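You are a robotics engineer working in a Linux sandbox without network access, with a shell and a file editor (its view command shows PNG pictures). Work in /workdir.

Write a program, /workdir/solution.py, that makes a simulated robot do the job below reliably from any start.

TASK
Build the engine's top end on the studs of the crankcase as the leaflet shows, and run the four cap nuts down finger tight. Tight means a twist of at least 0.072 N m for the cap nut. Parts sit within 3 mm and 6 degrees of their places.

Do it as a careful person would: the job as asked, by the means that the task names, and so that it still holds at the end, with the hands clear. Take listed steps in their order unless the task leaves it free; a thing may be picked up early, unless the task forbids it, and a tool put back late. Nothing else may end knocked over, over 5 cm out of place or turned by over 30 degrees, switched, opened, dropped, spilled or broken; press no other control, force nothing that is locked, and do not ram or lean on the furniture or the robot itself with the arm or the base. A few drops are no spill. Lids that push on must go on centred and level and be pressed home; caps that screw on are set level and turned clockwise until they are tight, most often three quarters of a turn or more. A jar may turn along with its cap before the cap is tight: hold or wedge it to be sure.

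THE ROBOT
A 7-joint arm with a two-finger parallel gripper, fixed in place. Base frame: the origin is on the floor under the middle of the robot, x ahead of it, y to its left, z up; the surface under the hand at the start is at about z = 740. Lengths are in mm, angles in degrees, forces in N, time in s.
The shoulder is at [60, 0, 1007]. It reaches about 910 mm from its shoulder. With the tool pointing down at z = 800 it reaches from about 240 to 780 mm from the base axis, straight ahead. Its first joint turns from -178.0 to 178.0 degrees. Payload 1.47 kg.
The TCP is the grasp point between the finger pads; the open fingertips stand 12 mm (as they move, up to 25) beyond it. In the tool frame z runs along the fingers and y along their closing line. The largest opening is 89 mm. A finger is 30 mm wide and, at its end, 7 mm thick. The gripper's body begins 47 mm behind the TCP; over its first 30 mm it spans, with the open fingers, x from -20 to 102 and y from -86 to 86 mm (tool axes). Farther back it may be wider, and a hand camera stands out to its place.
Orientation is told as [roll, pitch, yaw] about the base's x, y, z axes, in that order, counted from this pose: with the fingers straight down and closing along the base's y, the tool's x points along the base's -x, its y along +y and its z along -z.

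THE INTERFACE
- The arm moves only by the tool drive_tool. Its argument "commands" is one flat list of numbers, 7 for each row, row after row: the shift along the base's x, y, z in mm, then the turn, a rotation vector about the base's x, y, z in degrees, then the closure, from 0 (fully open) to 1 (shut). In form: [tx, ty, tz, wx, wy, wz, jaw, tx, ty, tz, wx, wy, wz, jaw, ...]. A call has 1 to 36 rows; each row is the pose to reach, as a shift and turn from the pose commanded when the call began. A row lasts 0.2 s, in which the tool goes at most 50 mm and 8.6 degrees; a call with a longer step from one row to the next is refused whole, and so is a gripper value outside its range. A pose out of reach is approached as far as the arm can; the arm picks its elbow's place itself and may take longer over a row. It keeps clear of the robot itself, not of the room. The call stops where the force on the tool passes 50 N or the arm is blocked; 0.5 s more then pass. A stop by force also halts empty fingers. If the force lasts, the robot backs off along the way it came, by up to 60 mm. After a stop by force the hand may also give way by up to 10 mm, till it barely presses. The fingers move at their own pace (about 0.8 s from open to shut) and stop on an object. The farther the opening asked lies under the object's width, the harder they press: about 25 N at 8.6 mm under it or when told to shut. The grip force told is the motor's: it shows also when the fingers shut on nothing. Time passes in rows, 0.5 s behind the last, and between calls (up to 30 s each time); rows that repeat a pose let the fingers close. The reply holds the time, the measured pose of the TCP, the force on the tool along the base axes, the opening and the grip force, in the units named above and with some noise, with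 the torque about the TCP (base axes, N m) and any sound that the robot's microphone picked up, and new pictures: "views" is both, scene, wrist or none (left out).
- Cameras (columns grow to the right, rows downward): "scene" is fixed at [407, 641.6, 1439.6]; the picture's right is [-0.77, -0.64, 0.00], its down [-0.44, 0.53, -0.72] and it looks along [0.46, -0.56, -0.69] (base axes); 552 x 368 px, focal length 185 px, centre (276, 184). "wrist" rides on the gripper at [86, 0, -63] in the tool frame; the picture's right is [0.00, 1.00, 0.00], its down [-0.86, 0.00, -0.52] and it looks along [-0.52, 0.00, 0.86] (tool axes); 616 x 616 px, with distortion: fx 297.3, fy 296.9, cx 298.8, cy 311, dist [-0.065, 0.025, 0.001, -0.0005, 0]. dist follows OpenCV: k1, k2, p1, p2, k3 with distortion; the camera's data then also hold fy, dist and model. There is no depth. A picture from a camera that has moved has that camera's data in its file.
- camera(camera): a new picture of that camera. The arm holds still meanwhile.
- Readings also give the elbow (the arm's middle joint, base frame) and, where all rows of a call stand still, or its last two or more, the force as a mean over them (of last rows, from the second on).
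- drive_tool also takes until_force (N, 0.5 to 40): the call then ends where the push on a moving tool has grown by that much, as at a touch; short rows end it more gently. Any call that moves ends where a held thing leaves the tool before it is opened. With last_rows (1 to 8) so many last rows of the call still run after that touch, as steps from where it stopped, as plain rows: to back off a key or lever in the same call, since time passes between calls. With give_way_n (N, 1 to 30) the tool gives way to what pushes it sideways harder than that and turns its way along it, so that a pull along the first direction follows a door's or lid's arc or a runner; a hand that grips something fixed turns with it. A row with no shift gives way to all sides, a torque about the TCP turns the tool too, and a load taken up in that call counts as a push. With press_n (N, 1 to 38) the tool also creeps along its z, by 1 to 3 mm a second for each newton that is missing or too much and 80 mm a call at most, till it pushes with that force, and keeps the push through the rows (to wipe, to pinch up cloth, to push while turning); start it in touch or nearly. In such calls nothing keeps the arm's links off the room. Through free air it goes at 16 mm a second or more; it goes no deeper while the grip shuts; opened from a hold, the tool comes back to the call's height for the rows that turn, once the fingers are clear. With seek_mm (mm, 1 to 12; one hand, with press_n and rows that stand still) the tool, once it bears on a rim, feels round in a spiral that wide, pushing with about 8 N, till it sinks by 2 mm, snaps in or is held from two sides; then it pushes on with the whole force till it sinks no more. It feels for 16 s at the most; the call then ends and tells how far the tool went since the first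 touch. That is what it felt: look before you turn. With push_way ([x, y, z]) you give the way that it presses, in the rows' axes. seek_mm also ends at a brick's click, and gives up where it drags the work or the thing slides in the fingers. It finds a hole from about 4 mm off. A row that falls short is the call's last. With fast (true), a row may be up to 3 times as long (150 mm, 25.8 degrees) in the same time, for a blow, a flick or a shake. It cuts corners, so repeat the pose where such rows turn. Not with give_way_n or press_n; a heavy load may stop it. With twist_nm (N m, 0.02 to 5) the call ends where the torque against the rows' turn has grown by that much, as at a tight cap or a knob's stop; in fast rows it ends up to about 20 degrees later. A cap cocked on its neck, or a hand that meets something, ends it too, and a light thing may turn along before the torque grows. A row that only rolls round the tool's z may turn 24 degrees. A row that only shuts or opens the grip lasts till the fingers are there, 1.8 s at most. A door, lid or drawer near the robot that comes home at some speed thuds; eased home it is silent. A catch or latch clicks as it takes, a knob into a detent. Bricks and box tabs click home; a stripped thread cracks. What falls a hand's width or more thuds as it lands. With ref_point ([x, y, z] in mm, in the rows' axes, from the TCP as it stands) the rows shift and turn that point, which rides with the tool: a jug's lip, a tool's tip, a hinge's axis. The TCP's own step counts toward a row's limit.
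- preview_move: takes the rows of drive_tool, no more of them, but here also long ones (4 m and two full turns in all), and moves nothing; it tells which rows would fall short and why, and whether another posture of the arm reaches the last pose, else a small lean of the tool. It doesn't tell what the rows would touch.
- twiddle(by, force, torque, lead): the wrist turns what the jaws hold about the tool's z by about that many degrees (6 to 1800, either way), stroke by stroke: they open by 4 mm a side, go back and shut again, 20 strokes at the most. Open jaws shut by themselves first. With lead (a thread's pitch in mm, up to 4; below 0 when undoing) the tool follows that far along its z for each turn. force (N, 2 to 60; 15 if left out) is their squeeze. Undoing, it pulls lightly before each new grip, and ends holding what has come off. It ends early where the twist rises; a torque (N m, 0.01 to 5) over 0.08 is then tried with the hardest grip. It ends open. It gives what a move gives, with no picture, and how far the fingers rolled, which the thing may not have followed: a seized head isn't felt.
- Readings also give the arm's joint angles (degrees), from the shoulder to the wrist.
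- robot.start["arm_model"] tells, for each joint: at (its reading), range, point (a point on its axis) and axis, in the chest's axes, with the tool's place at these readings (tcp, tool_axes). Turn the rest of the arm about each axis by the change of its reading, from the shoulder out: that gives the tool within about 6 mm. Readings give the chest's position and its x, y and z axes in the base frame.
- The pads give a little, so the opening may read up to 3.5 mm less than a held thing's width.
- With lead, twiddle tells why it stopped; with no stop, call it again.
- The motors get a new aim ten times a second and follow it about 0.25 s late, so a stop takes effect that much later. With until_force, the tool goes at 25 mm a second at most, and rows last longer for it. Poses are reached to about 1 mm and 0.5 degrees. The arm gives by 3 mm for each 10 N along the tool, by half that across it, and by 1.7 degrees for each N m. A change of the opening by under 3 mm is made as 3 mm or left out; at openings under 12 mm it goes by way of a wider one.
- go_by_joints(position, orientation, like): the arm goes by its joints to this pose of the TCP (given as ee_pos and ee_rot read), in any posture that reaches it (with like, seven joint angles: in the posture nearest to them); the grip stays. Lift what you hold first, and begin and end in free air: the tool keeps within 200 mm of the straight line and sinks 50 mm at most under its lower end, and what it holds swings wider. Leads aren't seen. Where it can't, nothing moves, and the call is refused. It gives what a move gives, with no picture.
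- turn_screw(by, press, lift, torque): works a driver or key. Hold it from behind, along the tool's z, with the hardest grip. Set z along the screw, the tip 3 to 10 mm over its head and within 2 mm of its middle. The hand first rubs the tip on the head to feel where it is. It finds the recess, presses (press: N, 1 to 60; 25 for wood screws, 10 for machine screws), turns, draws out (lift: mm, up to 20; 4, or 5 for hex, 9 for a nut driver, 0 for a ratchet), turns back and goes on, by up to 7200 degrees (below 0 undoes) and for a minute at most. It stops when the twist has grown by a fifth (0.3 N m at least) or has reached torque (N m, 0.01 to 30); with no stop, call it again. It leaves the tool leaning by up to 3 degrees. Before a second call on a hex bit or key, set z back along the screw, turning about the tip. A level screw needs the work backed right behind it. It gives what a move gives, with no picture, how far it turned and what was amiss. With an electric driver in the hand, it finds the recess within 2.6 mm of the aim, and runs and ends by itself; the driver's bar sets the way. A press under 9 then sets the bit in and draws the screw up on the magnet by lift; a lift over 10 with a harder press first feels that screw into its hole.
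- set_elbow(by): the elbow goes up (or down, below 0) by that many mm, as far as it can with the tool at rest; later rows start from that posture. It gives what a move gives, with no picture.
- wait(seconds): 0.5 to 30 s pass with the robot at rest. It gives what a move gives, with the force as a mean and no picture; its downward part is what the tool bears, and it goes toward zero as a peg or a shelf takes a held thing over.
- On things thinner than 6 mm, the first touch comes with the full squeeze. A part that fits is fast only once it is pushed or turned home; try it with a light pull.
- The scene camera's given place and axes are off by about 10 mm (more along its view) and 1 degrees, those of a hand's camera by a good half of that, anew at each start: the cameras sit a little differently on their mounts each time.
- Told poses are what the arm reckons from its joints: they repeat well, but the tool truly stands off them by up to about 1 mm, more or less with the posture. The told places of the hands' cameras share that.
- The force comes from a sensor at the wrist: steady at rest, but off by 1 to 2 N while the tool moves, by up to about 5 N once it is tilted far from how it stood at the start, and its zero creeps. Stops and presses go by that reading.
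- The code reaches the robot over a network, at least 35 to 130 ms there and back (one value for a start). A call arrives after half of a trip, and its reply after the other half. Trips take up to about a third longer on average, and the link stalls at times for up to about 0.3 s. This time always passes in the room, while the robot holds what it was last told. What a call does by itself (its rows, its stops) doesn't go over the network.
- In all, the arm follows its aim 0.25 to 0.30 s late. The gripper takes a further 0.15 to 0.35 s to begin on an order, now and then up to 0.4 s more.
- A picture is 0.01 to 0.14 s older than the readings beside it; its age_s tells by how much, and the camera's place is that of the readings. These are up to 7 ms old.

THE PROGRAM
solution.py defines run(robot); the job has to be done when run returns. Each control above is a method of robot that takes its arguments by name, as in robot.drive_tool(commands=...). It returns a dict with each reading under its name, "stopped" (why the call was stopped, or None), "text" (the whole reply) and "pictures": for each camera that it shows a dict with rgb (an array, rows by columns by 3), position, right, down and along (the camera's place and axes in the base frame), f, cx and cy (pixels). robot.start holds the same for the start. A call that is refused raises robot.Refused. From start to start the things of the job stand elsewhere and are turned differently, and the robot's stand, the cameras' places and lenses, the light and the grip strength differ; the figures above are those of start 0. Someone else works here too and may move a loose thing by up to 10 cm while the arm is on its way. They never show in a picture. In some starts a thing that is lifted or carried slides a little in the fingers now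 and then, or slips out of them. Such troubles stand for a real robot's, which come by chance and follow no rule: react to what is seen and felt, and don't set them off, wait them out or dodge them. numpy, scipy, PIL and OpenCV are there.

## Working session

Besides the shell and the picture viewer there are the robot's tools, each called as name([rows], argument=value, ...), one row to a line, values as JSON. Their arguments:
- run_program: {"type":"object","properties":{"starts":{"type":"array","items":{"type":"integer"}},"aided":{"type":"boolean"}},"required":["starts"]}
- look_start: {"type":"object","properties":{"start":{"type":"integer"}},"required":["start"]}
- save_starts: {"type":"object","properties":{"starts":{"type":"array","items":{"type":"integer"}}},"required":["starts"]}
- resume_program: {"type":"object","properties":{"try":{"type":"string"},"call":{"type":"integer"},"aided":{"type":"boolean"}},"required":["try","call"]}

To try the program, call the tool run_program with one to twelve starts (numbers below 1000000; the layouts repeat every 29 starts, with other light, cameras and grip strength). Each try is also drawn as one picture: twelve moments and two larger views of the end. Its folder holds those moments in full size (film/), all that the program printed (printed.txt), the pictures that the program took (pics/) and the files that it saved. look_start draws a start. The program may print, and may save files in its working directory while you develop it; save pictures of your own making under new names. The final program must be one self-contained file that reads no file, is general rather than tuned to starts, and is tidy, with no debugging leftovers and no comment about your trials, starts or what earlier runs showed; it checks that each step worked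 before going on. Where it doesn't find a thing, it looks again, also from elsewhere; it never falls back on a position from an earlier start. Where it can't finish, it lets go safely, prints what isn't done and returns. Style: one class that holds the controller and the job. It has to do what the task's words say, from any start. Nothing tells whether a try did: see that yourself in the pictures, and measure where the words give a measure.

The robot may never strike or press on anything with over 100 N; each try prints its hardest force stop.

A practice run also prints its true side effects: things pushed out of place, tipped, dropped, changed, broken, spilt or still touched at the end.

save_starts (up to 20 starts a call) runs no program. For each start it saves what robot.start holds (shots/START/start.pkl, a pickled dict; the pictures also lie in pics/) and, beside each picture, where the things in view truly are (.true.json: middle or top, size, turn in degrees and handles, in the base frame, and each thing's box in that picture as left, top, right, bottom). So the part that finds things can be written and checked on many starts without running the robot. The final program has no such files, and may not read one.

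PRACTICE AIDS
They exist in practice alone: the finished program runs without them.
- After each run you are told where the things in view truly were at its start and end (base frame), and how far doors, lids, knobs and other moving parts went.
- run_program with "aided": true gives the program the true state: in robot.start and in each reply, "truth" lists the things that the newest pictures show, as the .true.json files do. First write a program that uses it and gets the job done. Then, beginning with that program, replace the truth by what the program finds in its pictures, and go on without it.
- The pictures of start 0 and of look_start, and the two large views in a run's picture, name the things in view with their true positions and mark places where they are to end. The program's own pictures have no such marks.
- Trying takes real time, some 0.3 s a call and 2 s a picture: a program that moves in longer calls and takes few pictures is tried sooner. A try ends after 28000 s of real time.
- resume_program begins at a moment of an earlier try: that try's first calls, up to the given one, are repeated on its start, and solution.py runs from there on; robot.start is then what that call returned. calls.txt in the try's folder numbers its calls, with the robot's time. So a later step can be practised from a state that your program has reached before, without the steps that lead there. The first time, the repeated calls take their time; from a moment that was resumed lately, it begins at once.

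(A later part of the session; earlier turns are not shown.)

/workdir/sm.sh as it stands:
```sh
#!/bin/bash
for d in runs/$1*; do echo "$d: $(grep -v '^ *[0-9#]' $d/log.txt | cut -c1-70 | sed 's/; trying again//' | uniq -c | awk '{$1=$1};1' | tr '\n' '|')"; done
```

run_program(starts=[166,171,172,185,167,175,192,189,183,193,177])

```text
start 166: the program ran to its end; ended at 2185 s after 894 calls; force stops 0; side effects: none; picture: runs/054_start166/film.png
truly, at the start (base frame, mm): new cylinder barrel middle [572.0, 34.0, 778.0], turned 162.0 degrees; new cylinder head middle [722.0, 206.0, 766.0], turned 25.0 degrees; finned cam cover middle [563.0, 462.0, 752.0], turned 49.0 degrees; base gasket middle [236.0, 451.0, 753.0], turned -46.0 degrees; fire ring gasket middle [316.0, 529.0, 753.0], turned -46.0 degrees; cover gasket middle [396.0, 607.0, 753.0], turned -46.0 degrees; hollow dowel middle [311.0, 205.0, 748.0], turned 77.0 degrees; hollow dowel middle [494.0, 497.0, 748.0], turned 79.0 degrees; hollow dowel middle [508.0, 135.0, 748.0], turned 8.0 degrees; hollow dowel middle [620.0, 294.0, 748.0], turned 159.0 degrees; new camshaft middle [488.0, 214.0, 768.0], turned 67.0 degrees; cap nut middle [353.0, 454.0, 748.0], turned 83.0 degrees; cap nut middle [322.0, 592.0, 748.0], turned 149.0 degrees; cap nut middle [121.0, 450.0, 748.0], turned -20.0 degrees; cap nut middle [407.0, 583.0, 748.0], turned 91.0 degrees; gasket rest middle [316.0, 529.0, 746.0], turned -46.0 degrees
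truly, at the end (base frame, mm): new cylinder barrel middle [476.0, 345.0, 867.0], turned -45.0 degrees; new cylinder head middle [475.0, 345.0, 933.0], turned -45.0 degrees; finned cam cover middle [472.0, 349.0, 972.0], turned -45.0 degrees; cover gasket middle [472.0, 348.0, 959.0], turned -45.0 degrees; cap nut middle [442.0, 340.0, 993.0], turned -168.0 degrees; cap nut middle [482.0, 301.0, 993.0], turned -71.0 degrees; cap nut middle [520.0, 339.0, 993.0], turned -7.0 degrees; cap nut middle [480.0, 378.0, 993.0], turned -43.0 degrees; dowel block middle [371.0, 246.0, 749.0], turned -44.0 degrees; gasket rest middle [317.0, 530.0, 746.0], turned -46.0 degrees; top end leaflet middle [862.0, 408.0, 873.0], turned -45.0 degrees
truly, parts that move: brown mailer left inner wall turns from 90 (shut) to 0 (open) degrees: 0 at the start, 0 to 0 on the way, 0 at the end; brown mailer left outer wall turns from 90 (shut) to 0 (open) degrees: -0 at the start, -0 to -0 on the way, -0 at the end; brown mailer left wall top turns from 90 (shut) to 0 (open) degrees: 0 at the start, 0 to 0 on the way, 0 at the end; brown mailer left back ear turns from 90 (shut) to 0 (open) degrees: 0 at the start, 0 to 0 on the way, 0 at the end; brown mailer left lid wing turns from 90 (shut) to 0 (open) degrees: 0 at the start, 0 to 0 on the way, 0 at the end

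start 171: the program ran to its end; ended at 3068 s after 1224 calls; force stops 0; side effects: none; picture: runs/054_start171/film.png
truly, at the start (base frame, mm): new cylinder barrel middle [582.0, 46.0, 778.0], turned 144.0 degrees; new cylinder head middle [608.0, 200.0, 766.0], turned 133.0 degrees; finned cam cover middle [784.0, 229.0, 752.0], turned 14.0 degrees; base gasket middle [239.0, 478.0, 753.0], turned -46.0 degrees; fire ring gasket middle [319.0, 556.0, 753.0], turned -46.0 degrees; cover gasket middle [399.0, 634.0, 753.0], turned -46.0 degrees; hollow dowel middle [201.0, 377.0, 748.0], turned -30.0 degrees; hollow dowel middle [530.0, 497.0, 748.0], turned 23.0 degrees; hollow dowel middle [648.0, 300.0, 748.0], turned -66.0 degrees; new camshaft middle [414.0, 446.0, 755.0], turned 34.0 degrees; cap nut middle [549.0, 142.0, 748.0], turned -164.0 degrees; cap nut middle [303.0, 555.0, 762.0], turned 45.0 degrees; cap nut middle [425.0, 275.0, 746.0], turned -48.0 degrees; cap nut middle [466.0, 226.0, 746.0], turned -122.0 degrees
truly, at the end (base frame, mm): new cylinder barrel middle [475.0, 345.0, 867.0], turned -45.0 degrees; new cylinder head middle [475.0, 345.0, 933.0], turned -45.0 degrees; finned cam cover middle [473.0, 348.0, 972.0], turned -45.0 degrees; cover gasket middle [473.0, 348.0, 959.0], turned -45.0 degrees; cap nut middle [520.0, 339.0, 993.0], turned -126.0 degrees; cap nut middle [442.0, 340.0, 993.0], turned -141.0 degrees; cap nut middle [480.0, 378.0, 993.0], turned 53.0 degrees; cap nut middle [482.0, 301.0, 993.0], turned -85.0 degrees; dowel block middle [369.0, 234.0, 749.0], turned -45.0 degrees; gasket rest middle [320.0, 556.0, 746.0], turned -46.0 degrees
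truly, parts that move: brown mailer left inner wall turns from 90 (shut) to 0 (open) degrees: 0 at the start, 0 to 0 on the way, 0 at the end; brown mailer left wall top turns from 90 (shut) to 0 (open) degrees: 0 at the start, 0 to 0 on the way, 0 at the end; brown mailer left back ear turns from 90 (shut) to 0 (open) degrees: 0 at the start, 0 to 0 on the way, 0 at the end; brown mailer left lid wing turns from 90 (shut) to 0 (open) degrees: 0 at the start, 0 to 0 on the way, 0 at the end; brown mailer left outer wall turns from 90 (shut) to 0 (open) degrees: -0 at the start, -0 to -0 on the way, -0 at the end; brown mailer left front ear turns from 90 (shut) to 0 (open) degrees: -0 at the start, -0 to -0 on the way, -0 at the end

start 172: the program ran to its end; ended at 3397 s after 1484 calls; force stops 0; side effects: top nut3 on the floor; picture: runs/054_start172/film.png
truly, at the start (base frame, mm): new cylinder barrel middle [357.0, 39.0, 778.0], turned -88.0 degrees; new cylinder head middle [483.0, 76.0, 766.0], turned -91.0 degrees; finned cam cover middle [606.0, 98.0, 752.0], turned -19.0 degrees; base gasket middle [371.0, 540.0, 753.0], turned -85.0 degrees; fire ring gasket middle [484.0, 554.0, 753.0], turned -87.0 degrees; cover gasket middle [594.0, 561.0, 753.0], turned -85.0 degrees; hollow dowel middle [657.0, 337.0, 748.0], turned 37.0 degrees; hollow dowel middle [278.0, 136.0, 748.0], turned 100.0 degrees; hollow dowel middle [310.0, 119.0, 748.0], turned 11.0 degrees; hollow dowel middle [619.0, 182.0, 748.0], turned -17.0 degrees; new camshaft middle [416.0, 489.0, 763.0], turned -5.0 degrees; cap nut middle [535.0, 537.0, 746.0], turned -84.0 degrees; cap nut middle [551.0, 607.0, 751.0], turned -147.0 degrees; cap nut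 middle [257.0, 238.0, 748.0], turned 93.0 degrees; cap nut middle [425.0, 593.0, 750.0], turned -17.0 degrees
truly, at the end (base frame, mm): new cylinder barrel middle [480.0, 309.0, 867.0], turned -90.0 degrees; new cylinder head middle [480.0, 308.0, 933.0], turned -90.0 degrees; finned cam cover middle [481.0, 313.0, 972.0], turned -90.0 degrees; cap nut middle [453.0, 272.0, 993.0], turned -65.0 degrees; cap nut middle [507.0, 272.0, 993.0], turned 142.0 degrees; cap nut middle [453.0, 328.0, 993.0], turned 122.0 degrees; spark plug box middle [365.0, -125.0, 750.0], turned -6.0 degrees; piston ring box middle [480.0, -125.0, 748.0], turned -86.0 degrees; dowel block middle [330.0, 307.0, 749.0], turned -90.0 degrees; brown mailer left inner wall middle [403.0, -228.0, 741.0], turned to 0.0 degrees (shut 90.0, open 0.0); chain link box middle [575.0, -125.0, 748.0], turned -96.0 degrees; brown mailer left wall top middle [403.0, -262.0, 741.0], turned to 0.0 degrees (shut 90.0, open 0.0); brown mailer left front ear middle [319.0, -309.0, 741.0], turned to -0.0 degrees (shut 90.0, open 0.0); brown mailer left outer wall middle [403.0, -297.0, 741.0], turned to -0.0 degrees (shut 90.0, open 0.0)
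truly, parts that move: brown mailer left inner wall turns from 90 (shut) to 0 (open) degrees: 0 at the start, 0 to 0 on the way, 0 at the end; brown mailer left lid wing turns from 90 (shut) to 0 (open) degrees: 0 at the start, 0 to 0 on the way, 0 at the end; brown mailer left back ear turns from 90 (shut) to 0 (open) degrees: 0 at the start, 0 to 0 on the way, 0 at the end; brown mailer left front ear turns from 90 (shut) to 0 (open) degrees: -0 at the start, -0 to -0 on the way, -0 at the end; brown mailer left outer wall turns from 90 (shut) to 0 (open) degrees: -0 at the start, -0 to -0 on the way, -0 at the end; brown mailer left wall top turns from 90 (shut) to 0 (open) degrees: 0 at the start, 0 to 0 on the way, 0 at the end

start 185: the program ran to its end; ended at 2259 s after 950 calls; force stops 0; side effects: none; picture: runs/054_start185/film.png
truly, at the start (base frame, mm): new cylinder barrel middle [43.0, -480.0, 778.0], turned -139.0 degrees; new cylinder head middle [212.0, -445.0, 766.0], turned -16.0 degrees; finned cam cover middle [322.0, -563.0, 752.0], turned -39.0 degrees; base gasket middle [399.0, -56.0, 753.0], turned -131.0 degrees; fire ring gasket middle [484.0, -128.0, 753.0], turned -131.0 degrees; cover gasket middle [569.0, -201.0, 753.0], turned -131.0 degrees; hollow dowel middle [515.0, -467.0, 748.0], turned -127.0 degrees; hollow dowel middle [549.0, -416.0, 748.0], turned 78.0 degrees; hollow dowel middle [442.0, -427.0, 748.0], turned 131.0 degrees; new camshaft middle [486.0, -271.0, 755.0], turned -141.0 degrees; cap nut middle [399.0, -47.0, 748.0], turned -100.0 degrees; cap nut middle [555.0, -181.0, 762.0], turned 134.0 degrees; cap nut middle [244.0, -303.0, 748.0], turned -138.0 degrees; cap nut middle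 [511.0, -92.0, 762.0], turned 95.0 degrees; dowel block middle [238.0, -228.0, 749.0], turned -135.0 degrees
truly, at the end (base frame, mm): new cylinder barrel middle [345.0, -334.0, 867.0], turned -136.0 degrees; new cylinder head middle [239.0, -451.0, 786.0], turned -18.0 degrees; finned cam cover middle [322.0, -563.0, 752.0], turned -39.0 degrees; fire ring gasket middle [348.0, -331.0, 906.0], turned -135.0 degrees; cover gasket middle [569.0, -201.0, 753.0], turned -131.0 degrees; new camshaft middle [486.0, -271.0, 755.0], turned -141.0 degrees; cap nut middle [399.0, -47.0, 748.0], turned -100.0 degrees; cap nut middle [244.0, -303.0, 748.0], turned -138.0 degrees; cap nut middle [15.0, -492.0, 748.0], turned -90.0 degrees; dowel block middle [238.0, -228.0, 749.0], turned -135.0 degrees; gasket rest middle [484.0, -129.0, 746.0], turned -131.0 degrees
truly, parts that move: brown mailer left inner wall turns from 90 (shut) to 0 (open) degrees: 0 at the start, 0 to 0 on the way, 0 at the end; brown mailer left wall top turns from 90 (shut) to 0 (open) degrees: 0 at the start, 0 to 0 on the way, 0 at the end; brown mailer left outer wall turns from 90 (shut) to 0 (open) degrees: -0 at the start, -0 to -0 on the way, -0 at the end; brown mailer left front ear turns from 90 (shut) to 0 (open) degrees: -0 at the start, -0 to -0 on the way, -0 at the end; brown mailer left back ear turns from 90 (shut) to 0 (open) degrees: 0 at the start, 0 to 0 on the way, 0 at the end; brown mailer left lid wing turns from 90 (shut) to 0 (open) degrees: 0 at the start, 0 to 0 on the way, 0 at the end

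start 167: the program ran to its end; ended at 2363 s after 986 calls; force stops 0; side effects: none; picture: runs/054_start167/film.png
truly, at the start (base frame, mm): new cylinder barrel middle [414.0, 235.0, 778.0], turned -47.0 degrees; new cylinder head middle [556.0, 255.0, 766.0], turned -49.0 degrees; finned cam cover middle [664.0, 358.0, 752.0], turned -161.0 degrees; base gasket middle [45.0, 552.0, 753.0], turned -44.0 degrees; fire ring gasket middle [123.0, 633.0, 753.0], turned -44.0 degrees; cover gasket middle [200.0, 714.0, 753.0], turned -44.0 degrees; hollow dowel middle [374.0, 610.0, 748.0], turned -103.0 degrees; hollow dowel middle [305.0, 773.0, 748.0], turned -125.0 degrees; hollow dowel middle [466.0, 587.0, 748.0], turned 165.0 degrees; hollow dowel middle [344.0, 201.0, 748.0], turned 43.0 degrees; new camshaft middle [272.0, 317.0, 764.0], turned -123.0 degrees; cap nut middle [62.0, 655.0, 760.0], turned -140.0 degrees; dowel block middle [222.0, 392.0, 749.0], turned -43.0 degrees; gasket rest middle [123.0, 633.0, 746.0], turned -44.0 degrees
truly, at the end (base frame, mm): new cylinder barrel middle [334.0, 487.0, 867.0], turned -45.0 degrees; new cylinder head middle [334.0, 487.0, 933.0], turned -45.0 degrees; finned cam cover middle [331.0, 490.0, 972.0], turned -45.0 degrees; cover gasket middle [331.0, 491.0, 959.0], turned -45.0 degrees; cap nut middle [301.0, 482.0, 993.0], turned -95.0 degrees; cap nut middle [378.0, 480.0, 993.0], turned 56.0 degrees; cap nut middle [340.0, 442.0, 993.0], turned -115.0 degrees; cap nut middle [339.0, 520.0, 993.0], turned -8.0 degrees; dowel block middle [222.0, 392.0, 749.0], turned -43.0 degrees; gasket rest middle [123.0, 633.0, 746.0], turned -44.0 degrees; top end leaflet middle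 [715.0, 578.0, 873.0], turned -44.0 degrees
truly, parts that move: brown mailer left inner wall turns from 90 (shut) to 0 (open) degrees: 0 at the start, 0 to 0 on the way, 0 at the end; brown mailer left wall top turns from 90 (shut) to 0 (open) degrees: 0 at the start, 0 to 0 on the way, 0 at the end; brown mailer left outer wall turns from 90 (shut) to 0 (open) degrees: -0 at the start, -0 to -0 on the way, -0 at the end; brown mailer left front ear turns from 90 (shut) to 0 (open) degrees: -0 at the start, -0 to -0 on the way, -0 at the end; brown mailer left back ear turns from 90 (shut) to 0 (open) degrees: 0 at the start, 0 to 0 on the way, 0 at the end; brown mailer left lid wing turns from 90 (shut) to 0 (open) degrees: 0 at the start, 0 to 0 on the way, 0 at the end

start 175: the program ran to its end; ended at 2628 s after 1080 calls; force stops 0; side effects: none; picture: runs/054_start175/film.png
truly, at the start (base frame, mm): new cylinder barrel middle [359.0, -423.0, 778.0], turned -6.0 degrees; new cylinder head middle [636.0, -393.0, 766.0], turned -122.0 degrees; finned cam cover middle [668.0, -108.0, 752.0], turned 49.0 degrees; base gasket middle [389.0, 115.0, 753.0], turned -91.0 degrees; fire ring gasket middle [501.0, 114.0, 753.0], turned -91.0 degrees; cover gasket middle [613.0, 112.0, 753.0], turned -91.0 degrees; hollow dowel middle [677.0, -7.0, 748.0], turned -45.0 degrees; hollow dowel middle [451.0, -105.0, 748.0], turned -145.0 degrees; hollow dowel middle [498.0, -400.0, 748.0], turned -20.0 degrees; hollow dowel middle [559.0, -299.0, 748.0], turned 106.0 degrees; new camshaft middle [475.0, -462.0, 755.0], turned -130.0 degrees; cap nut middle [479.0, -214.0, 756.0], turned 78.0 degrees; cap nut middle [606.0, 136.0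, 748.0], turned -157.0 degrees; cap nut middle [624.0, -269.0, 748.0], turned 177.0 degrees; cap nut middle [391.0, 192.0, 748.0], turned -8.0 degrees; dowel block middle [380.0, -143.0, 749.0], turned -90.0 degrees
truly, at the end (base frame, mm): new cylinder barrel middle [530.0, -142.0, 867.0], turned -90.0 degrees; new cylinder head middle [529.0, -142.0, 933.0], turned -90.0 degrees; finned cam cover middle [530.0, -137.0, 972.0], turned -90.0 degrees; cover gasket middle [530.0, -138.0, 959.0], turned -90.0 degrees; cap nut middle [503.0, -178.0, 993.0], turned -7.0 degrees; cap nut middle [503.0, -122.0, 993.0], turned 1.0 degrees; cap nut middle [557.0, -178.0, 993.0], turned 131.0 degrees; cap nut middle [557.0, -122.0, 993.0], turned 53.0 degrees; dowel block middle [380.0, -143.0, 749.0], turned -90.0 degrees; gasket rest middle [501.0, 113.0, 746.0], turned -91.0 degrees; top end leaflet middle [861.0, -309.0, 873.0], turned -90.0 degrees
truly, parts that move: brown mailer left inner wall turns from 90 (shut) to 0 (open) degrees: 0 at the start, 0 to 0 on the way, 0 at the end; brown mailer left wall top turns from 90 (shut) to 0 (open) degrees: 0 at the start, 0 to 0 on the way, 0 at the end; brown mailer left outer wall turns from 90 (shut) to 0 (open) degrees: -0 at the start, -0 to -0 on the way, -0 at the end; brown mailer left front ear turns from 90 (shut) to 0 (open) degrees: -0 at the start, -0 to -0 on the way, -0 at the end; brown mailer left lid wing turns from 90 (shut) to 0 (open) degrees: 0 at the start, 0 to 0 on the way, 0 at the end; brown mailer left back ear turns from 90 (shut) to 0 (open) degrees: 0 at the start, 0 to 0 on the way, 0 at the end

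start 192: the program ran to its end; ended at 2211 s after 874 calls; force stops 0; side effects: none; picture: runs/054_start192/film.png
truly, at the start (base frame, mm): new cylinder barrel middle [771.0, -242.0, 778.0], turned -47.0 degrees; new cylinder head middle [840.0, -68.0, 766.0], turned -2.0 degrees; finned cam cover middle [767.0, 188.0, 752.0], turned -27.0 degrees; base gasket middle [360.0, 151.0, 753.0], turned -46.0 degrees; fire ring gasket middle [440.0, 229.0, 753.0], turned -46.0 degrees; cover gasket middle [521.0, 307.0, 753.0], turned -46.0 degrees; hollow dowel middle [555.0, -103.0, 748.0], turned -179.0 degrees; hollow dowel middle [506.0, -43.0, 748.0], turned -100.0 degrees; hollow dowel middle [720.0, -172.0, 748.0], turned -128.0 degrees; new camshaft middle [654.0, -37.0, 755.0], turned -48.0 degrees; cap nut middle [545.0, 197.0, 748.0], turned 130.0 degrees; cap nut middle [437.0, 162.0, 748.0], turned -77.0 degrees; cap nut middle [418.0, 274.0, 762.0], turned 168.0 degrees; cap nut middle [665.0, -155.0, 748.0], turned -118.0 degrees; gasket rest middle [441.0, 229.0, 746.0], turned -46.0 degrees
truly, at the end (base frame, mm): new cylinder barrel middle [652.0, 98.0, 867.0], turned -45.0 degrees; new cylinder head middle [652.0, 98.0, 933.0], turned -45.0 degrees; finned cam cover middle [649.0, 100.0, 972.0], turned -45.0 degrees; cover gasket middle [649.0, 101.0, 959.0], turned -45.0 degrees; cap nut middle [619.0, 93.0, 993.0], turned 24.0 degrees; cap nut middle [657.0, 131.0, 993.0], turned -35.0 degrees; cap nut middle [697.0, 91.0, 993.0], turned -31.0 degrees; cap nut middle [658.0, 53.0, 993.0], turned -147.0 degrees; dowel block middle [546.0, -9.0, 749.0], turned -45.0 degrees; gasket rest middle [441.0, 229.0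, 746.0], turned -46.0 degrees
truly, parts that move: brown mailer left inner wall turns from 90 (shut) to 0 (open) degrees: 0 at the start, 0 to 0 on the way, 0 at the end; brown mailer left outer wall turns from 90 (shut) to 0 (open) degrees: -0 at the start, -0 to -0 on the way, -0 at the end; brown mailer left wall top turns from 90 (shut) to 0 (open) degrees: 0 at the start, 0 to 0 on the way, 0 at the end; brown mailer left front ear turns from 90 (shut) to 0 (open) degrees: -0 at the start, -0 to -0 on the way, -0 at the end

start 189: the program ran to its end; ended at 2616 s after 1052 calls; force stops 0; side effects: none; picture: runs/054_start189/film.png
truly, at the start (base frame, mm): new cylinder barrel middle [469.0, 74.0, 778.0], turned -47.0 degrees; new cylinder head middle [587.0, 171.0, 766.0], turned -68.0 degrees; finned cam cover middle [702.0, 276.0, 752.0], turned 123.0 degrees; base gasket middle [180.0, 466.0, 753.0], turned -46.0 degrees; fire ring gasket middle [260.0, 544.0, 753.0], turned -46.0 degrees; cover gasket middle [340.0, 623.0, 753.0], turned -46.0 degrees; hollow dowel middle [514.0, 519.0, 748.0], turned -35.0 degrees; hollow dowel middle [438.0, 222.0, 748.0], turned -110.0 degrees; hollow dowel middle [254.0, 388.0, 748.0], turned -173.0 degrees; new camshaft middle [363.0, 188.0, 767.0], turned -47.0 degrees; cap nut middle [310.0, 412.0, 748.0], turned 123.0 degrees; cap nut middle [502.0, 240.0, 748.0], turned -74.0 degrees; cap nut middle [354.0, 594.0, 748.0], turned 78.0 degrees; cap nut middle [222.0, 473.0, 762.0], turned 99.0 degrees; dowel block middle [286.0, 236.0, 749.0], turned -50.0 degrees; gasket rest middle [260.0, 544.0, 746.0], turned -46.0 degrees
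truly, at the end (base frame, mm): new cylinder barrel middle [405.0, 345.0, 867.0], turned -46.0 degrees; new cylinder head middle [405.0, 345.0, 933.0], turned -45.0 degrees; finned cam cover middle [402.0, 349.0, 972.0], turned -45.0 degrees; cap nut middle [449.0, 339.0, 993.0], turned 157.0 degrees; cap nut middle [411.0, 301.0, 993.0], turned 0.0 degrees; cap nut middle [409.0, 378.0, 993.0], turned 157.0 degrees; cap nut middle [371.0, 340.0, 993.0], turned -83.0 degrees; dowel block middle [286.0, 236.0, 749.0], turned -50.0 degrees; gasket rest middle [260.0, 543.0, 746.0], turned -46.0 degrees; top end leaflet middle [790.0, 429.0, 873.0], turned -42.0 degrees
truly, parts that move: brown mailer left inner wall turns from 90 (shut) to 0 (open) degrees: 0 at the start, 0 to 0 on the way, 0 at the end; brown mailer left wall top turns from 90 (shut) to 0 (open) degrees: 0 at the start, 0 to 0 on the way, 0 at the end; brown mailer left outer wall turns from 90 (shut) to 0 (open) degrees: -0 at the start, -0 to -0 on the way, -0 at the end; brown mailer left front ear turns from 90 (shut) to 0 (open) degrees: -0 at the start, -0 to -0 on the way, -0 at the end; brown mailer left back ear turns from 90 (shut) to 0 (open) degrees: 0 at the start, 0 to 0 on the way, 0 at the end; brown mailer left lid wing turns from 90 (shut) to 0 (open) degrees: 0 at the start, 0 to 0 on the way, 0 at the end

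start 183: the program ran to its end; ended at 2286 s after 920 calls; force stops 0; side effects: none; picture: runs/054_start183/film.png
truly, at the start (base frame, mm): new cylinder barrel middle [467.0, 164.0, 778.0], turned -134.0 degrees; new cylinder head middle [525.0, 410.0, 766.0], turned -41.0 degrees; finned cam cover middle [628.0, 323.0, 752.0], turned 24.0 degrees; base gasket middle [54.0, 549.0, 753.0], turned -45.0 degrees; fire ring gasket middle [132.0, 629.0, 753.0], turned -45.0 degrees; cover gasket middle [211.0, 709.0, 753.0], turned -45.0 degrees; hollow dowel middle [440.0, 359.0, 748.0], turned 71.0 degrees; hollow dowel middle [208.0, 538.0, 748.0], turned 47.0 degrees; hollow dowel middle [401.0, 728.0, 748.0], turned 124.0 degrees; hollow dowel middle [528.0, 279.0, 748.0], turned -167.0 degrees; new camshaft middle [339.0, 224.0, 755.0], turned -164.0 degrees; cap nut middle [325.0, 610.0, 748.0], turned -23.0 degrees; cap nut middle [208.0, 471.0, 748.0], turned -13.0 degrees; dowel block middle [228.0, 380.0, 749.0], turned -45.0 degrees
truly, at the end (base frame, mm): new cylinder barrel middle [334.0, 486.0, 867.0], turned -45.0 degrees; new cylinder head middle [334.0, 487.0, 933.0], turned -45.0 degrees; finned cam cover middle [331.0, 490.0, 972.0], turned -45.0 degrees; cap nut middle [340.0, 442.0, 993.0], turned 70.0 degrees; cap nut middle [301.0, 482.0, 993.0], turned 143.0 degrees; cap nut middle [339.0, 520.0, 993.0], turned 67.0 degrees; cap nut middle [378.0, 480.0, 993.0], turned -162.0 degrees; dowel block middle [228.0, 380.0, 749.0], turned -45.0 degrees; gasket rest middle [132.0, 629.0, 746.0], turned -45.0 degrees
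truly, parts that move: brown mailer left inner wall turns from 90 (shut) to 0 (open) degrees: 0 at the start, 0 to 0 on the way, 0 at the end; brown mailer left wall top turns from 90 (shut) to 0 (open) degrees: 0 at the start, 0 to 0 on the way, 0 at the end; brown mailer left outer wall turns from 90 (shut) to 0 (open) degrees: -0 at the start, -0 to -0 on the way, -0 at the end; brown mailer left front ear turns from 90 (shut) to 0 (open) degrees: -0 at the start, -0 to -0 on the way, -0 at the end; brown mailer left back ear turns from 90 (shut) to 0 (open) degrees: 0 at the start, 0 to 0 on the way, 0 at the end; brown mailer left lid wing turns from 90 (shut) to 0 (open) degrees: 0 at the start, 0 to 0 on the way, 0 at the end

start 193: the program ran to its end; ended at 1948 s after 868 calls; force stops 0; side effects: none; picture: runs/054_start193/film.png
truly, at the start (base frame, mm): new cylinder barrel middle [361.0, 260.0, 778.0], turned 29.0 degrees; new cylinder head middle [461.0, 373.0, 766.0], turned -48.0 degrees; finned cam cover middle [511.0, 513.0, 752.0], turned -42.0 degrees; base gasket middle [-14.0, 639.0, 753.0], turned -50.0 degrees; fire ring gasket middle [72.0, 711.0, 753.0], turned -50.0 degrees; cover gasket middle [158.0, 783.0, 753.0], turned -50.0 degrees; hollow dowel middle [407.0, 481.0, 748.0], turned 58.0 degrees; hollow dowel middle [387.0, 458.0, 748.0], turned 84.0 degrees; hollow dowel middle [453.0, 702.0, 748.0], turned 117.0 degrees; hollow dowel middle [348.0, 396.0, 748.0], turned -159.0 degrees; new camshaft middle [341.0, 662.0, 755.0], turned -25.0 degrees; cap nut middle [221.0, 302.0, 748.0], turned -60.0 degrees; cap nut middle [140.0, 631.0, 748.0], turned -134.0 degrees; cap nut middle [248.0,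 740.0, 748.0], turned 40.0 degrees; cap nut middle [-34.0, 546.0, 748.0], turned 34.0 degrees; dowel block middle [158.0, 450.0, 749.0], turned -45.0 degrees
truly, at the end (base frame, mm): new cylinder barrel middle [263.0, 557.0, 867.0], turned -45.0 degrees; new cylinder head middle [263.0, 557.0, 933.0], turned -45.0 degrees; finned cam cover middle [260.0, 560.0, 972.0], turned -45.0 degrees; cover gasket middle [262.0, 560.0, 959.0], turned -45.0 degrees; cap nut middle [230.0, 552.0, 993.0], turned -40.0 degrees; cap nut middle [269.0, 513.0, 997.0], turned 60.0 degrees; cap nut middle [248.0, 740.0, 748.0], turned 40.0 degrees; cap nut middle [308.0, 551.0, 993.0], turned 107.0 degrees; dowel block middle [158.0, 450.0, 749.0], turned -45.0 degrees; gasket rest middle [72.0, 711.0, 746.0], turned -50.0 degrees
truly, parts that move: brown mailer left inner wall turns from 90 (shut) to 0 (open) degrees: 0 at the start, 0 to 0 on the way, 0 at the end; brown mailer left wall top turns from 90 (shut) to 0 (open) degrees: 0 at the start, 0 to 0 on the way, 0 at the end; brown mailer left outer wall turns from 90 (shut) to 0 (open) degrees: -0 at the start, -0 to -0 on the way, -0 at the end; brown mailer left back ear turns from 90 (shut) to 0 (open) degrees: 0 at the start, 0 to 0 on the way, 0 at the end; brown mailer left lid wing turns from 90 (shut) to 0 (open) degrees: 0 at the start, 0 to 0 on the way, 0 at the end; brown mailer left front ear turns from 90 (shut) to 0 (open) degrees: -0 at the start, -0 to -0 on the way, -0 at the end

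start 177: the program ran to its end; ended at 2180 s after 906 calls; force stops 0; side effects: none; picture: runs/054_start177/film.png
truly, at the start (base frame, mm): new cylinder barrel middle [399.0, -169.0, 778.0], turned 101.0 degrees; new cylinder head middle [519.0, -29.0, 766.0], turned -82.0 degrees; finned cam cover middle [647.0, -49.0, 752.0], turned -102.0 degrees; base gasket middle [405.0, 401.0, 753.0], turned -91.0 degrees; fire ring gasket middle [517.0, 398.0, 753.0], turned -91.0 degrees; cover gasket middle [629.0, 395.0, 753.0], turned -91.0 degrees; hollow dowel middle [630.0, 210.0, 748.0], turned 135.0 degrees; new camshaft middle [568.0, -169.0, 755.0], turned 41.0 degrees; cap nut middle [537.0, 344.0, 761.0], turned -6.0 degrees; cap nut middle [525.0, 412.0, 762.0], turned 142.0 degrees; cap nut middle [378.0, 429.0, 762.0], turned -91.0 degrees; cap nut middle [534.0, 297.0, 748.0], turned 131.0 degrees; gasket rest middle [517.0, 397.0, 746.0], turned -91.0 degrees
truly, at the end (base frame, mm): new cylinder barrel middle [530.0, 158.0, 867.0], turned -90.0 degrees; new cylinder head middle [531.0, 158.0, 933.0], turned -90.0 degrees; finned cam cover middle [530.0, 163.0, 972.0], turned -90.0 degrees; cover gasket middle [529.0, 163.0, 959.0], turned -90.0 degrees; cap nut middle [503.0, 178.0, 993.0], turned -34.0 degrees; cap nut middle [557.0, 122.0, 993.0], turned 100.0 degrees; cap nut middle [557.0, 178.0, 993.0], turned -61.0 degrees; dowel block middle [380.0, 157.0, 749.0], turned -90.0 degrees; gasket rest middle [517.0, 397.0, 746.0], turned -91.0 degrees
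truly, parts that move: brown mailer left inner wall turns from 90 (shut) to 0 (open) degrees: 0 at the start, 0 to 0 on the way, 0 at the end; brown mailer left wall top turns from 90 (shut) to 0 (open) degrees: 0 at the start, 0 to 0 on the way, 0 at the end; brown mailer left front ear turns from 90 (shut) to 0 (open) degrees: -0 at the start, -0 to -0 on the way, -0 at the end; brown mailer left outer wall turns from 90 (shut) to 0 (open) degrees: -0 at the start, -0 to -0 on the way, -0 at the end; brown mailer left back ear turns from 90 (shut) to 0 (open) degrees: 0 at the start, 0 to 0 on the way, 0 at the end; brown mailer left lid wing turns from 90 (shut) to 0 (open) degrees: 0 at the start, 0 to 0 on the way, 0 at the end
```

```bash
cd /workdir; ./sm.sh 054; for d in runs/054*; do echo $d $(tail -1 $d/log.txt); done
```

```text
runs/054_start166: 1 The top end is built and its four cap nuts are tight.|1 real 2191 cpu 139 MB 306|
runs/054_start167: 1 the dowel has left the fingers|1 the cap nut has left the fingers|1 The top end is built and its four cap nuts are tight.|1 real 2395 cpu 174 MB 359|
runs/054_start171: 1 the dowel has left the fingers|1 the fire ring gasket has left the fingers|1 the cap nut may have been moved|1 the cap nut has left the fingers|1 The top end is built and its four cap nuts are tight.|1 real 2929 cpu 267 MB 379|
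runs/054_start172: 1 the barrel has left the fingers|1 the cover has left the fingers|1 the cap nut has left the fingers|1 the fingers did not get the cap nut|1 the cap nut has left the fingers|3 no cap nut is in sight|11 the cap nut can't be got at|1 Stopped: the cap nut can't be got at. Not fitted: cap nut.|1 real 2982 cpu 333 MB 356|
runs/054_start175: 1 the fingertips do not find the top of the cap nut|1 The top end is built and its four cap nuts are tight.|1 real 2539 cpu 219 MB 314|
runs/054_start177: 1 The top end is built and its four cap nuts are tight.|1 real 2115 cpu 109 MB 301|
runs/054_start183: 1 no dowel is in sight|1 the fire ring gasket has stuck over its seat|1 The top end is built and its four cap nuts are tight.|1 real 2260 cpu 165 MB 323|
runs/054_start185: 1 the dowel is not where it was seen|1 the dowel has left the fingers|1 the head has left the fingers|12 no head is in sight|1 the arm did not get where it was sent: stopped in row 3: the arm was b|1 Stopped: the arm did not get where it was sent: stopped in row 3: the|1 real 2089 cpu 430 MB 387|
runs/054_start189: 1 the dowel is not where it was seen|1 the dowel has stuck over its seat|1 The top end is built and its four cap nuts are tight.|1 real 2622 cpu 232 MB 357|
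runs/054_start192: 1 The top end is built and its four cap nuts are tight.|1 real 2247 cpu 131 MB 302|
runs/054_start193: 1 no dowel is in sight|1 the camshaft may have been moved|2 the cap nut does not run down|12 the arm did not get where it was sent: it fell short|1 Stopped: the arm did not get where it was sent: it fell short. Not fit|1 real 1724 cpu 154 MB 329|
runs/054_start166 real 2191 cpu 139 MB 306
runs/054_start167 real 2395 cpu 174 MB 359
runs/054_start171 real 2929 cpu 267 MB 379
runs/054_start172 real 2982 cpu 333 MB 356
runs/054_start175 real 2539 cpu 219 MB 314
runs/054_start177 real 2115 cpu 109 MB 301
runs/054_start183 real 2260 cpu 165 MB 323
runs/054_start185 real 2089 cpu 430 MB 387
runs/054_start189 real 2622 cpu 232 MB 357
runs/054_start192 real 2247 cpu 131 MB 302
runs/054_start193 real 1724 cpu 154 MB 329
```

```bash
cd /workdir; awk '/== cap nut/{f=1} f' runs/054_start193/log.txt | cut -c1-230 | head -90
```

```text
1087 == cap nut #591 real 940
1103   locate cap nut [-220, -201, 0] r554 moved 0.2 
1103   take cap nut lean -0 roll 0 open 26 cost 0.1 seat 
1118   confirm 0.88 [-1.  0. -1.] 
1128   held w12.1
1134   inspect [0. 0. 0.] [0. 0. 0.] 
      #617 drive z1019.4 F[0.5, 0.7, 0.0] w12.1 stopped in row 12: the force on the tool changed by as much as was asked; the commanded pose now lies on the row's line, as far along as the tool got {"joints allow a turn about the 
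      #618 twidd z1017.1 F[0.4, 0.8, -0.2] w19.2 None {'fingers rolled': 720.0, 'strokes': 5}
      #627 twidd z1014.1 F[0.5, 0.8, -0.1] w19.2 None {'fingers rolled': 720.0, 'strokes': 5}
      #630 twidd z1011.3 F[0.7, 0.5, -0.1] w19.2 None {'fingers rolled': 720.0, 'strokes': 6}
      #636 twidd z1011.4 F[0.4, 0.3, -0.1] w19.2 the twist at the wrist rose to the torque asked for {'fingers rolled': 10.0, 'strokes': 2}
1358   tight at -1.5
1378   fitted 0.86 [0.2 0.5 0. ] tilt 0.0
1378   examined True 
1378 == cap nut #647 real 1179
1396   locate cap nut [134, -212, 0] r342 moved 0.2 
1396   take cap nut lean -0 roll 0 open 26 cost 1.3 seat 
1408   confirm 0.90 [-0.2  0.2 -0.2] 
1417   held w13.9
1422   inspect [0. 0. 0.] [0. 0. 0.] 
      #674 drive z1019.0 F[0.6, 0.2, 0.2] w13.9 stopped in row 12: the force on the tool changed by as much as was asked; the commanded pose now lies on the row's line, as far along as the tool got {"joints allow a turn about the 
      #675 twidd z1016.6 F[0.5, 0.3, 0.4] w21.9 None {'fingers rolled': 720.0, 'strokes': 5}
      #677 twidd z1017.0 F[0.8, 0.3, 0.2] w12.1 the arm has no room for the strokes {'fingers rolled': 0.0, 'strokes': 3}
      #678 twidd z1017.0 F[0.9, 0.3, 0.1] w12.1 the arm has no room for the strokes {'fingers rolled': 0.0, 'strokes': 3}
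the cap nut does not run down; trying again
1555 stock ct0.88 bk0.96 rk0.78 ct0.87 ct0.91
      #720 twidd z1018.0 F[0.6, 0.5, 0.1] w21.2 None {'fingers rolled': 720.0, 'strokes': 6}
      #722 twidd z1016.3 F[0.5, 0.6, 0.1] w19.2 None {'fingers rolled': 720.0, 'strokes': 6}
      #727 twidd z1016.4 F[0.6, 0.6, 0.3] w19.2 the twist at the wrist rose to the torque asked for {'fingers rolled': 17.0, 'strokes': 2}
1696   tight at +3.5
1708   fitted 0.80 [-0.2 -0.5  0. ] tilt 0.0
1708   examined True 
1708 == cap nut #736 real 1555
1735   locate cap nut [-147, -22, 0] r636 moved 0.2 
1735   take cap nut lean 12 roll 0 open 26 cost 8.0 PARK 
1748   confirm 0.90 [ 0.2 -0.2 -0.2] 
1758   held w13.3
1777   parked cap nut [192, -96, 0] r449
1787   locate cap nut [192, -97, 0] r448 moved 0.7 
1787   take cap nut lean -0 roll 0 open 26 cost 0.1 seat 
1800   confirm 0.89 [-0.2  0.  -0.5] 
1809   held w13.3
1815   inspect [0. 0. 0.] [0. 0. 0.] 
      #796 drive z1018.6 F[0.2, 1.0, 0.7] w12.1 stopped in row 12: the force on the tool changed by as much as was asked; the commanded pose now lies on the row's line, as far along as the tool got {"joints allow a turn about the 
      #797 twidd z1017.0 F[0.6, 0.7, 0.6] w19.2 None {'fingers rolled': 720.0, 'strokes': 5}
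      #800 twidd z1016.7 F[0.7, 0.8, 0.5] w13.6 the arm has no room for the strokes {'fingers rolled': 0.0, 'strokes': 3}
      #801 twidd z1016.7 F[0.6, 0.7, 0.5] w13.6 the arm has no room for the strokes {'fingers rolled': 0.0, 'strokes': 3}
the cap nut does not run down; trying again
the arm did not get where it was sent: it fell short; trying again
the arm did not get where it was sent: it fell short; trying again
the arm did not get where it was sent: it fell short; trying again
the arm did not get where it was sent: it fell short; trying again
the arm did not get where it was sent: it fell short; trying again
the arm did not get where it was sent: it fell short; trying again
the arm did not get where it was sent: it fell short; trying again
the arm did not get where it was sent: it fell short; trying again
the arm did not get where it was sent: it fell short; trying again
the arm did not get where it was sent: it fell short; trying again
the arm did not get where it was sent: it fell short; trying again
the arm did not get where it was sent: it fell short; trying again
Stopped: the arm did not get where it was sent: it fell short. Not fitted: cap nut, cap nut.
real 1724 cpu 154 MB 329
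```

```bash
cd /workdir; awk '/== cap nut/{f=1} f' runs/054_start172/log.txt | cut -c1-200 | grep -v twidd | head -80; echo; grep -B8 -A3 "has left the fingers" runs/054_start172/log.txt | cut -c1-220 | head -30
```

```text
1182 == cap nut #655 real 1093
1199   locate cap nut [360, 135, 0] r544 moved 0.8 
1199   take cap nut lean -0 roll 0 open 26 cost 0.1 seat 
1212   confirm 0.92 [-0.8 -0.5 -0.5] 
1222   held w13.7
1228   inspect [0. 0. 0.] [0. 0. 0.] 
1405   tight at -0.9
1416   fitted 0.85 [-0.2 -0.3  0. ] tilt 0.0
1416   examined True 
1416 == cap nut #701 real 1382
1433   locate cap nut [73, -224, 0] r308 moved 0.7 
1433   take cap nut lean -0 roll 0 open 26 cost 0.0 seat 
1444   confirm 0.89 [-0.2 -0.2 -0.8] 
1453   held w11.8
1458   inspect [0. 0. 0.] [0. 0. 0.] 
      #727 drive z1019.0 F[-0.4, 0.0, -0.7] w11.8 stopped in row 12: the force on the tool changed by as much as was asked; the commanded pose now lies on the row's line, as far along as the tool got 
1633   tight at +1.4
1645   fitted 0.83 [-0.2 -0.8  0. ] tilt 0.0
1645   examined True 
1645 == cap nut #746 real 1645
1665   locate cap nut [-241, 47, 8] r722 moved 0.5 
1665   take cap nut lean -0 roll 0 open 27 cost 11.1 PARK 
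1676   confirm 0.93 [0.  0.2 0. ] 
1687   held w15.2
1712   parked cap nut [-107, -159, 17] r494
1729   locate cap nut [-294, -74, 2] r699 moved 0.7 
1729   take cap nut lean -24 roll 0 open 25 cost 12.1 PARK 
1746   confirm 0.88 [ 1.  0. -1.] 
1755   held w14.1
1778   parked cap nut [208, -20, 0] r404
1789   locate cap nut [208, -20, 0] r404 moved 0.6 
1789   take cap nut lean -0 roll 0 open 26 cost 0.1 seat 
1802   confirm 0.90 [-0.5  0.   0. ] 
1811   held w13.7
      #839 drive z1044.5 F[-0.1, -0.4, -0.8] w0.0 stopped in row 7: the held thing left the tool; the commanded pose is now the measured one {"joints allow a turn about the tool's z of": [180.0, -160.
the cap nut has left the fingers; trying again
1866 stock bk0.99 rk0.77 ct0.86 ct0.84
1866   take cap nut lean 25 roll 0 open 28 cost 13.1 PARK 
the fingers did not get the cap nut; trying again
1955 stock bk0.99 rk0.77 ct0.86
1983 stock bk0.99 rk0.77 ct0.87
1996   fitted 0.00 [0. 0. 0.] tilt 0.0
2000   fitted 0.00 [0. 0. 0.] tilt 0.0
2000   fitted 0.00 [0. 0. 0.] tilt 0.0
2005   fitted 0.00 [0. 0. 0.] tilt 0.0
2005   fitted 0.00 [0. 0. 0.] tilt 0.0
2006   fitted 0.00 [0. 0. 0.] tilt 0.0
2006   fitted 0.00 [0. 0. 0.] tilt 0.0
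2006   examined None 
2024   locate cap nut [-103, -156, 20] r493 moved 1.2 
2024   take cap nut lean -0 roll 0 open 27 cost 11.5 PARK 
2045   confirm 0.83 [-1.8  1.5 -3.5] 
2055   held w15.2
2072   parked cap nut [-107, -159, 17] r494
2089   locate cap nut [-103, -155, 20] r493 moved 6.3 
2089   take cap nut lean -0 roll 0 open 29 cost 18.6 PARK 
2104   confirm 0.92 [1.5 1.5 2. ] 
      #980 drive z804.7 F[0.0, 0.0, -0.8] w0.0 stopped in row 6: the held thing left the tool; the commanded pose is now the measured one {"joints allow a turn about the tool's z of": [170.0, -220.0],
the cap nut has left the fingers; trying again
2170 stock bk0.97 rk0.76 ct0.85
2194 stock bk0.99 rk0.80 ct0.88
2208   fitted 0.00 [0. 0. 0.] tilt 0.0
2212   fitted 0.00 [0. 0. 0.] tilt 0.0
2212   fitted 0.00 [0. 0. 0.] tilt 0.0
2216   fitted 0.00 [0. 0. 0.] tilt 0.0
2216   fitted 0.00 [0. 0. 0.] tilt 0.0
2218   fitted 0.00 [0. 0. 0.] tilt 0.0
2218   fitted 0.00 [0. 0. 0.] tilt 0.0
2218   examined None 
2236   locate cap nut [-111, -143, 20] r506 moved 1.0 
2236   take cap nut lean -0 roll 0 open 27 cost 10.8 PARK 
2256   confirm 0.83 [ 1.  -1.5  1. ] 
2266   held w15.2
2286   parked cap nut [-106, -158, 16] r494
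2303   locate cap nut [-107, -161, 12] r494 moved 4.6 
2303   take cap nut lean -0 roll 0 open 26 cost 0.1 seat 
2319   confirm 0.88 [ 0.  -0.2  0. ] 
2328   held w11.8
2333   inspect [0. 0. 0.] [0. 0. 0.] 
2504   tight at -1.6

 446   inspect [0. 0. 0.] [0. 0. 0.] 
 460   lowered to +0.2 [0.7 0.7 0.5]
 477   fitted 0.66 [0.  0.1 0.3] tilt 0.4
 477   examined True 
 477 == barrel #238 real 584
 487   locate barrel [274, -112, 76] r299 moved 0.7 
 487   take barrel lean -0 roll 0 open 37 cost 3.8 seat 
      #257 drive z848.9 F[0.3, 0.0, -0.2] w0.0 stopped in row 6: the held thing left the tool; the commanded pose is now the measured one {"joints allow a turn about the tool's z of": [90.0, -310.0], 'stopped in row 6': 
the barrel has left the fingers; trying again
 569 stock bk0.94 rk0.77 bl0.89 hd0.94 cr0.96 ft0.86 ct0.93 ct0.61 ct0.90 ct0.83 ct0.77 ct0.75 dl0.70 dl0.58
 595   locate barrel [280, -100, 76] r310 moved 0.8 
 595   take barrel lean -0 roll -0 open 37 cost 3.8 seat 
--
1021   fitted 0.83 [ 1.4  0.4 -0.1] tilt 0.2
1021   examined True 
1021 == cover #569 real 977
1032   locate cover [198, 144, 25] r565 moved 0.5 
1032   take cover lean -0 roll -0 open 58 cost 0.6 seat 
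1043   confirm 0.76 [ 0.1 -0.1  0.5] 
1055   held w44.0
      #593 drive z1045.9 F[0.4, 0.0, -0.7] w33.7 stopped in row 6: the held thing left the tool; the commanded pose is now the measured one {"joints allow a turn about the tool's z of": [150.0, -210.0], 'heard': 'thud', 
the cover has left the fingers; trying again
1110 stock bk0.99 rk0.81 cr0.92 ct0.92 ct0.85 ct0.77 ct0.79
1128   locate cover [149, 165, 25] r598 moved 0.4 
1128   take cover lean -10 roll 0 open 58 cost 2.1 seat 
--
1746   confirm 0.88 [ 1.  0. -1.] 
1755   held w14.1
1778   parked cap nut [208, -20, 0] r404
1789   locate cap nut [208, -20, 0] r404 moved 0.6 
```

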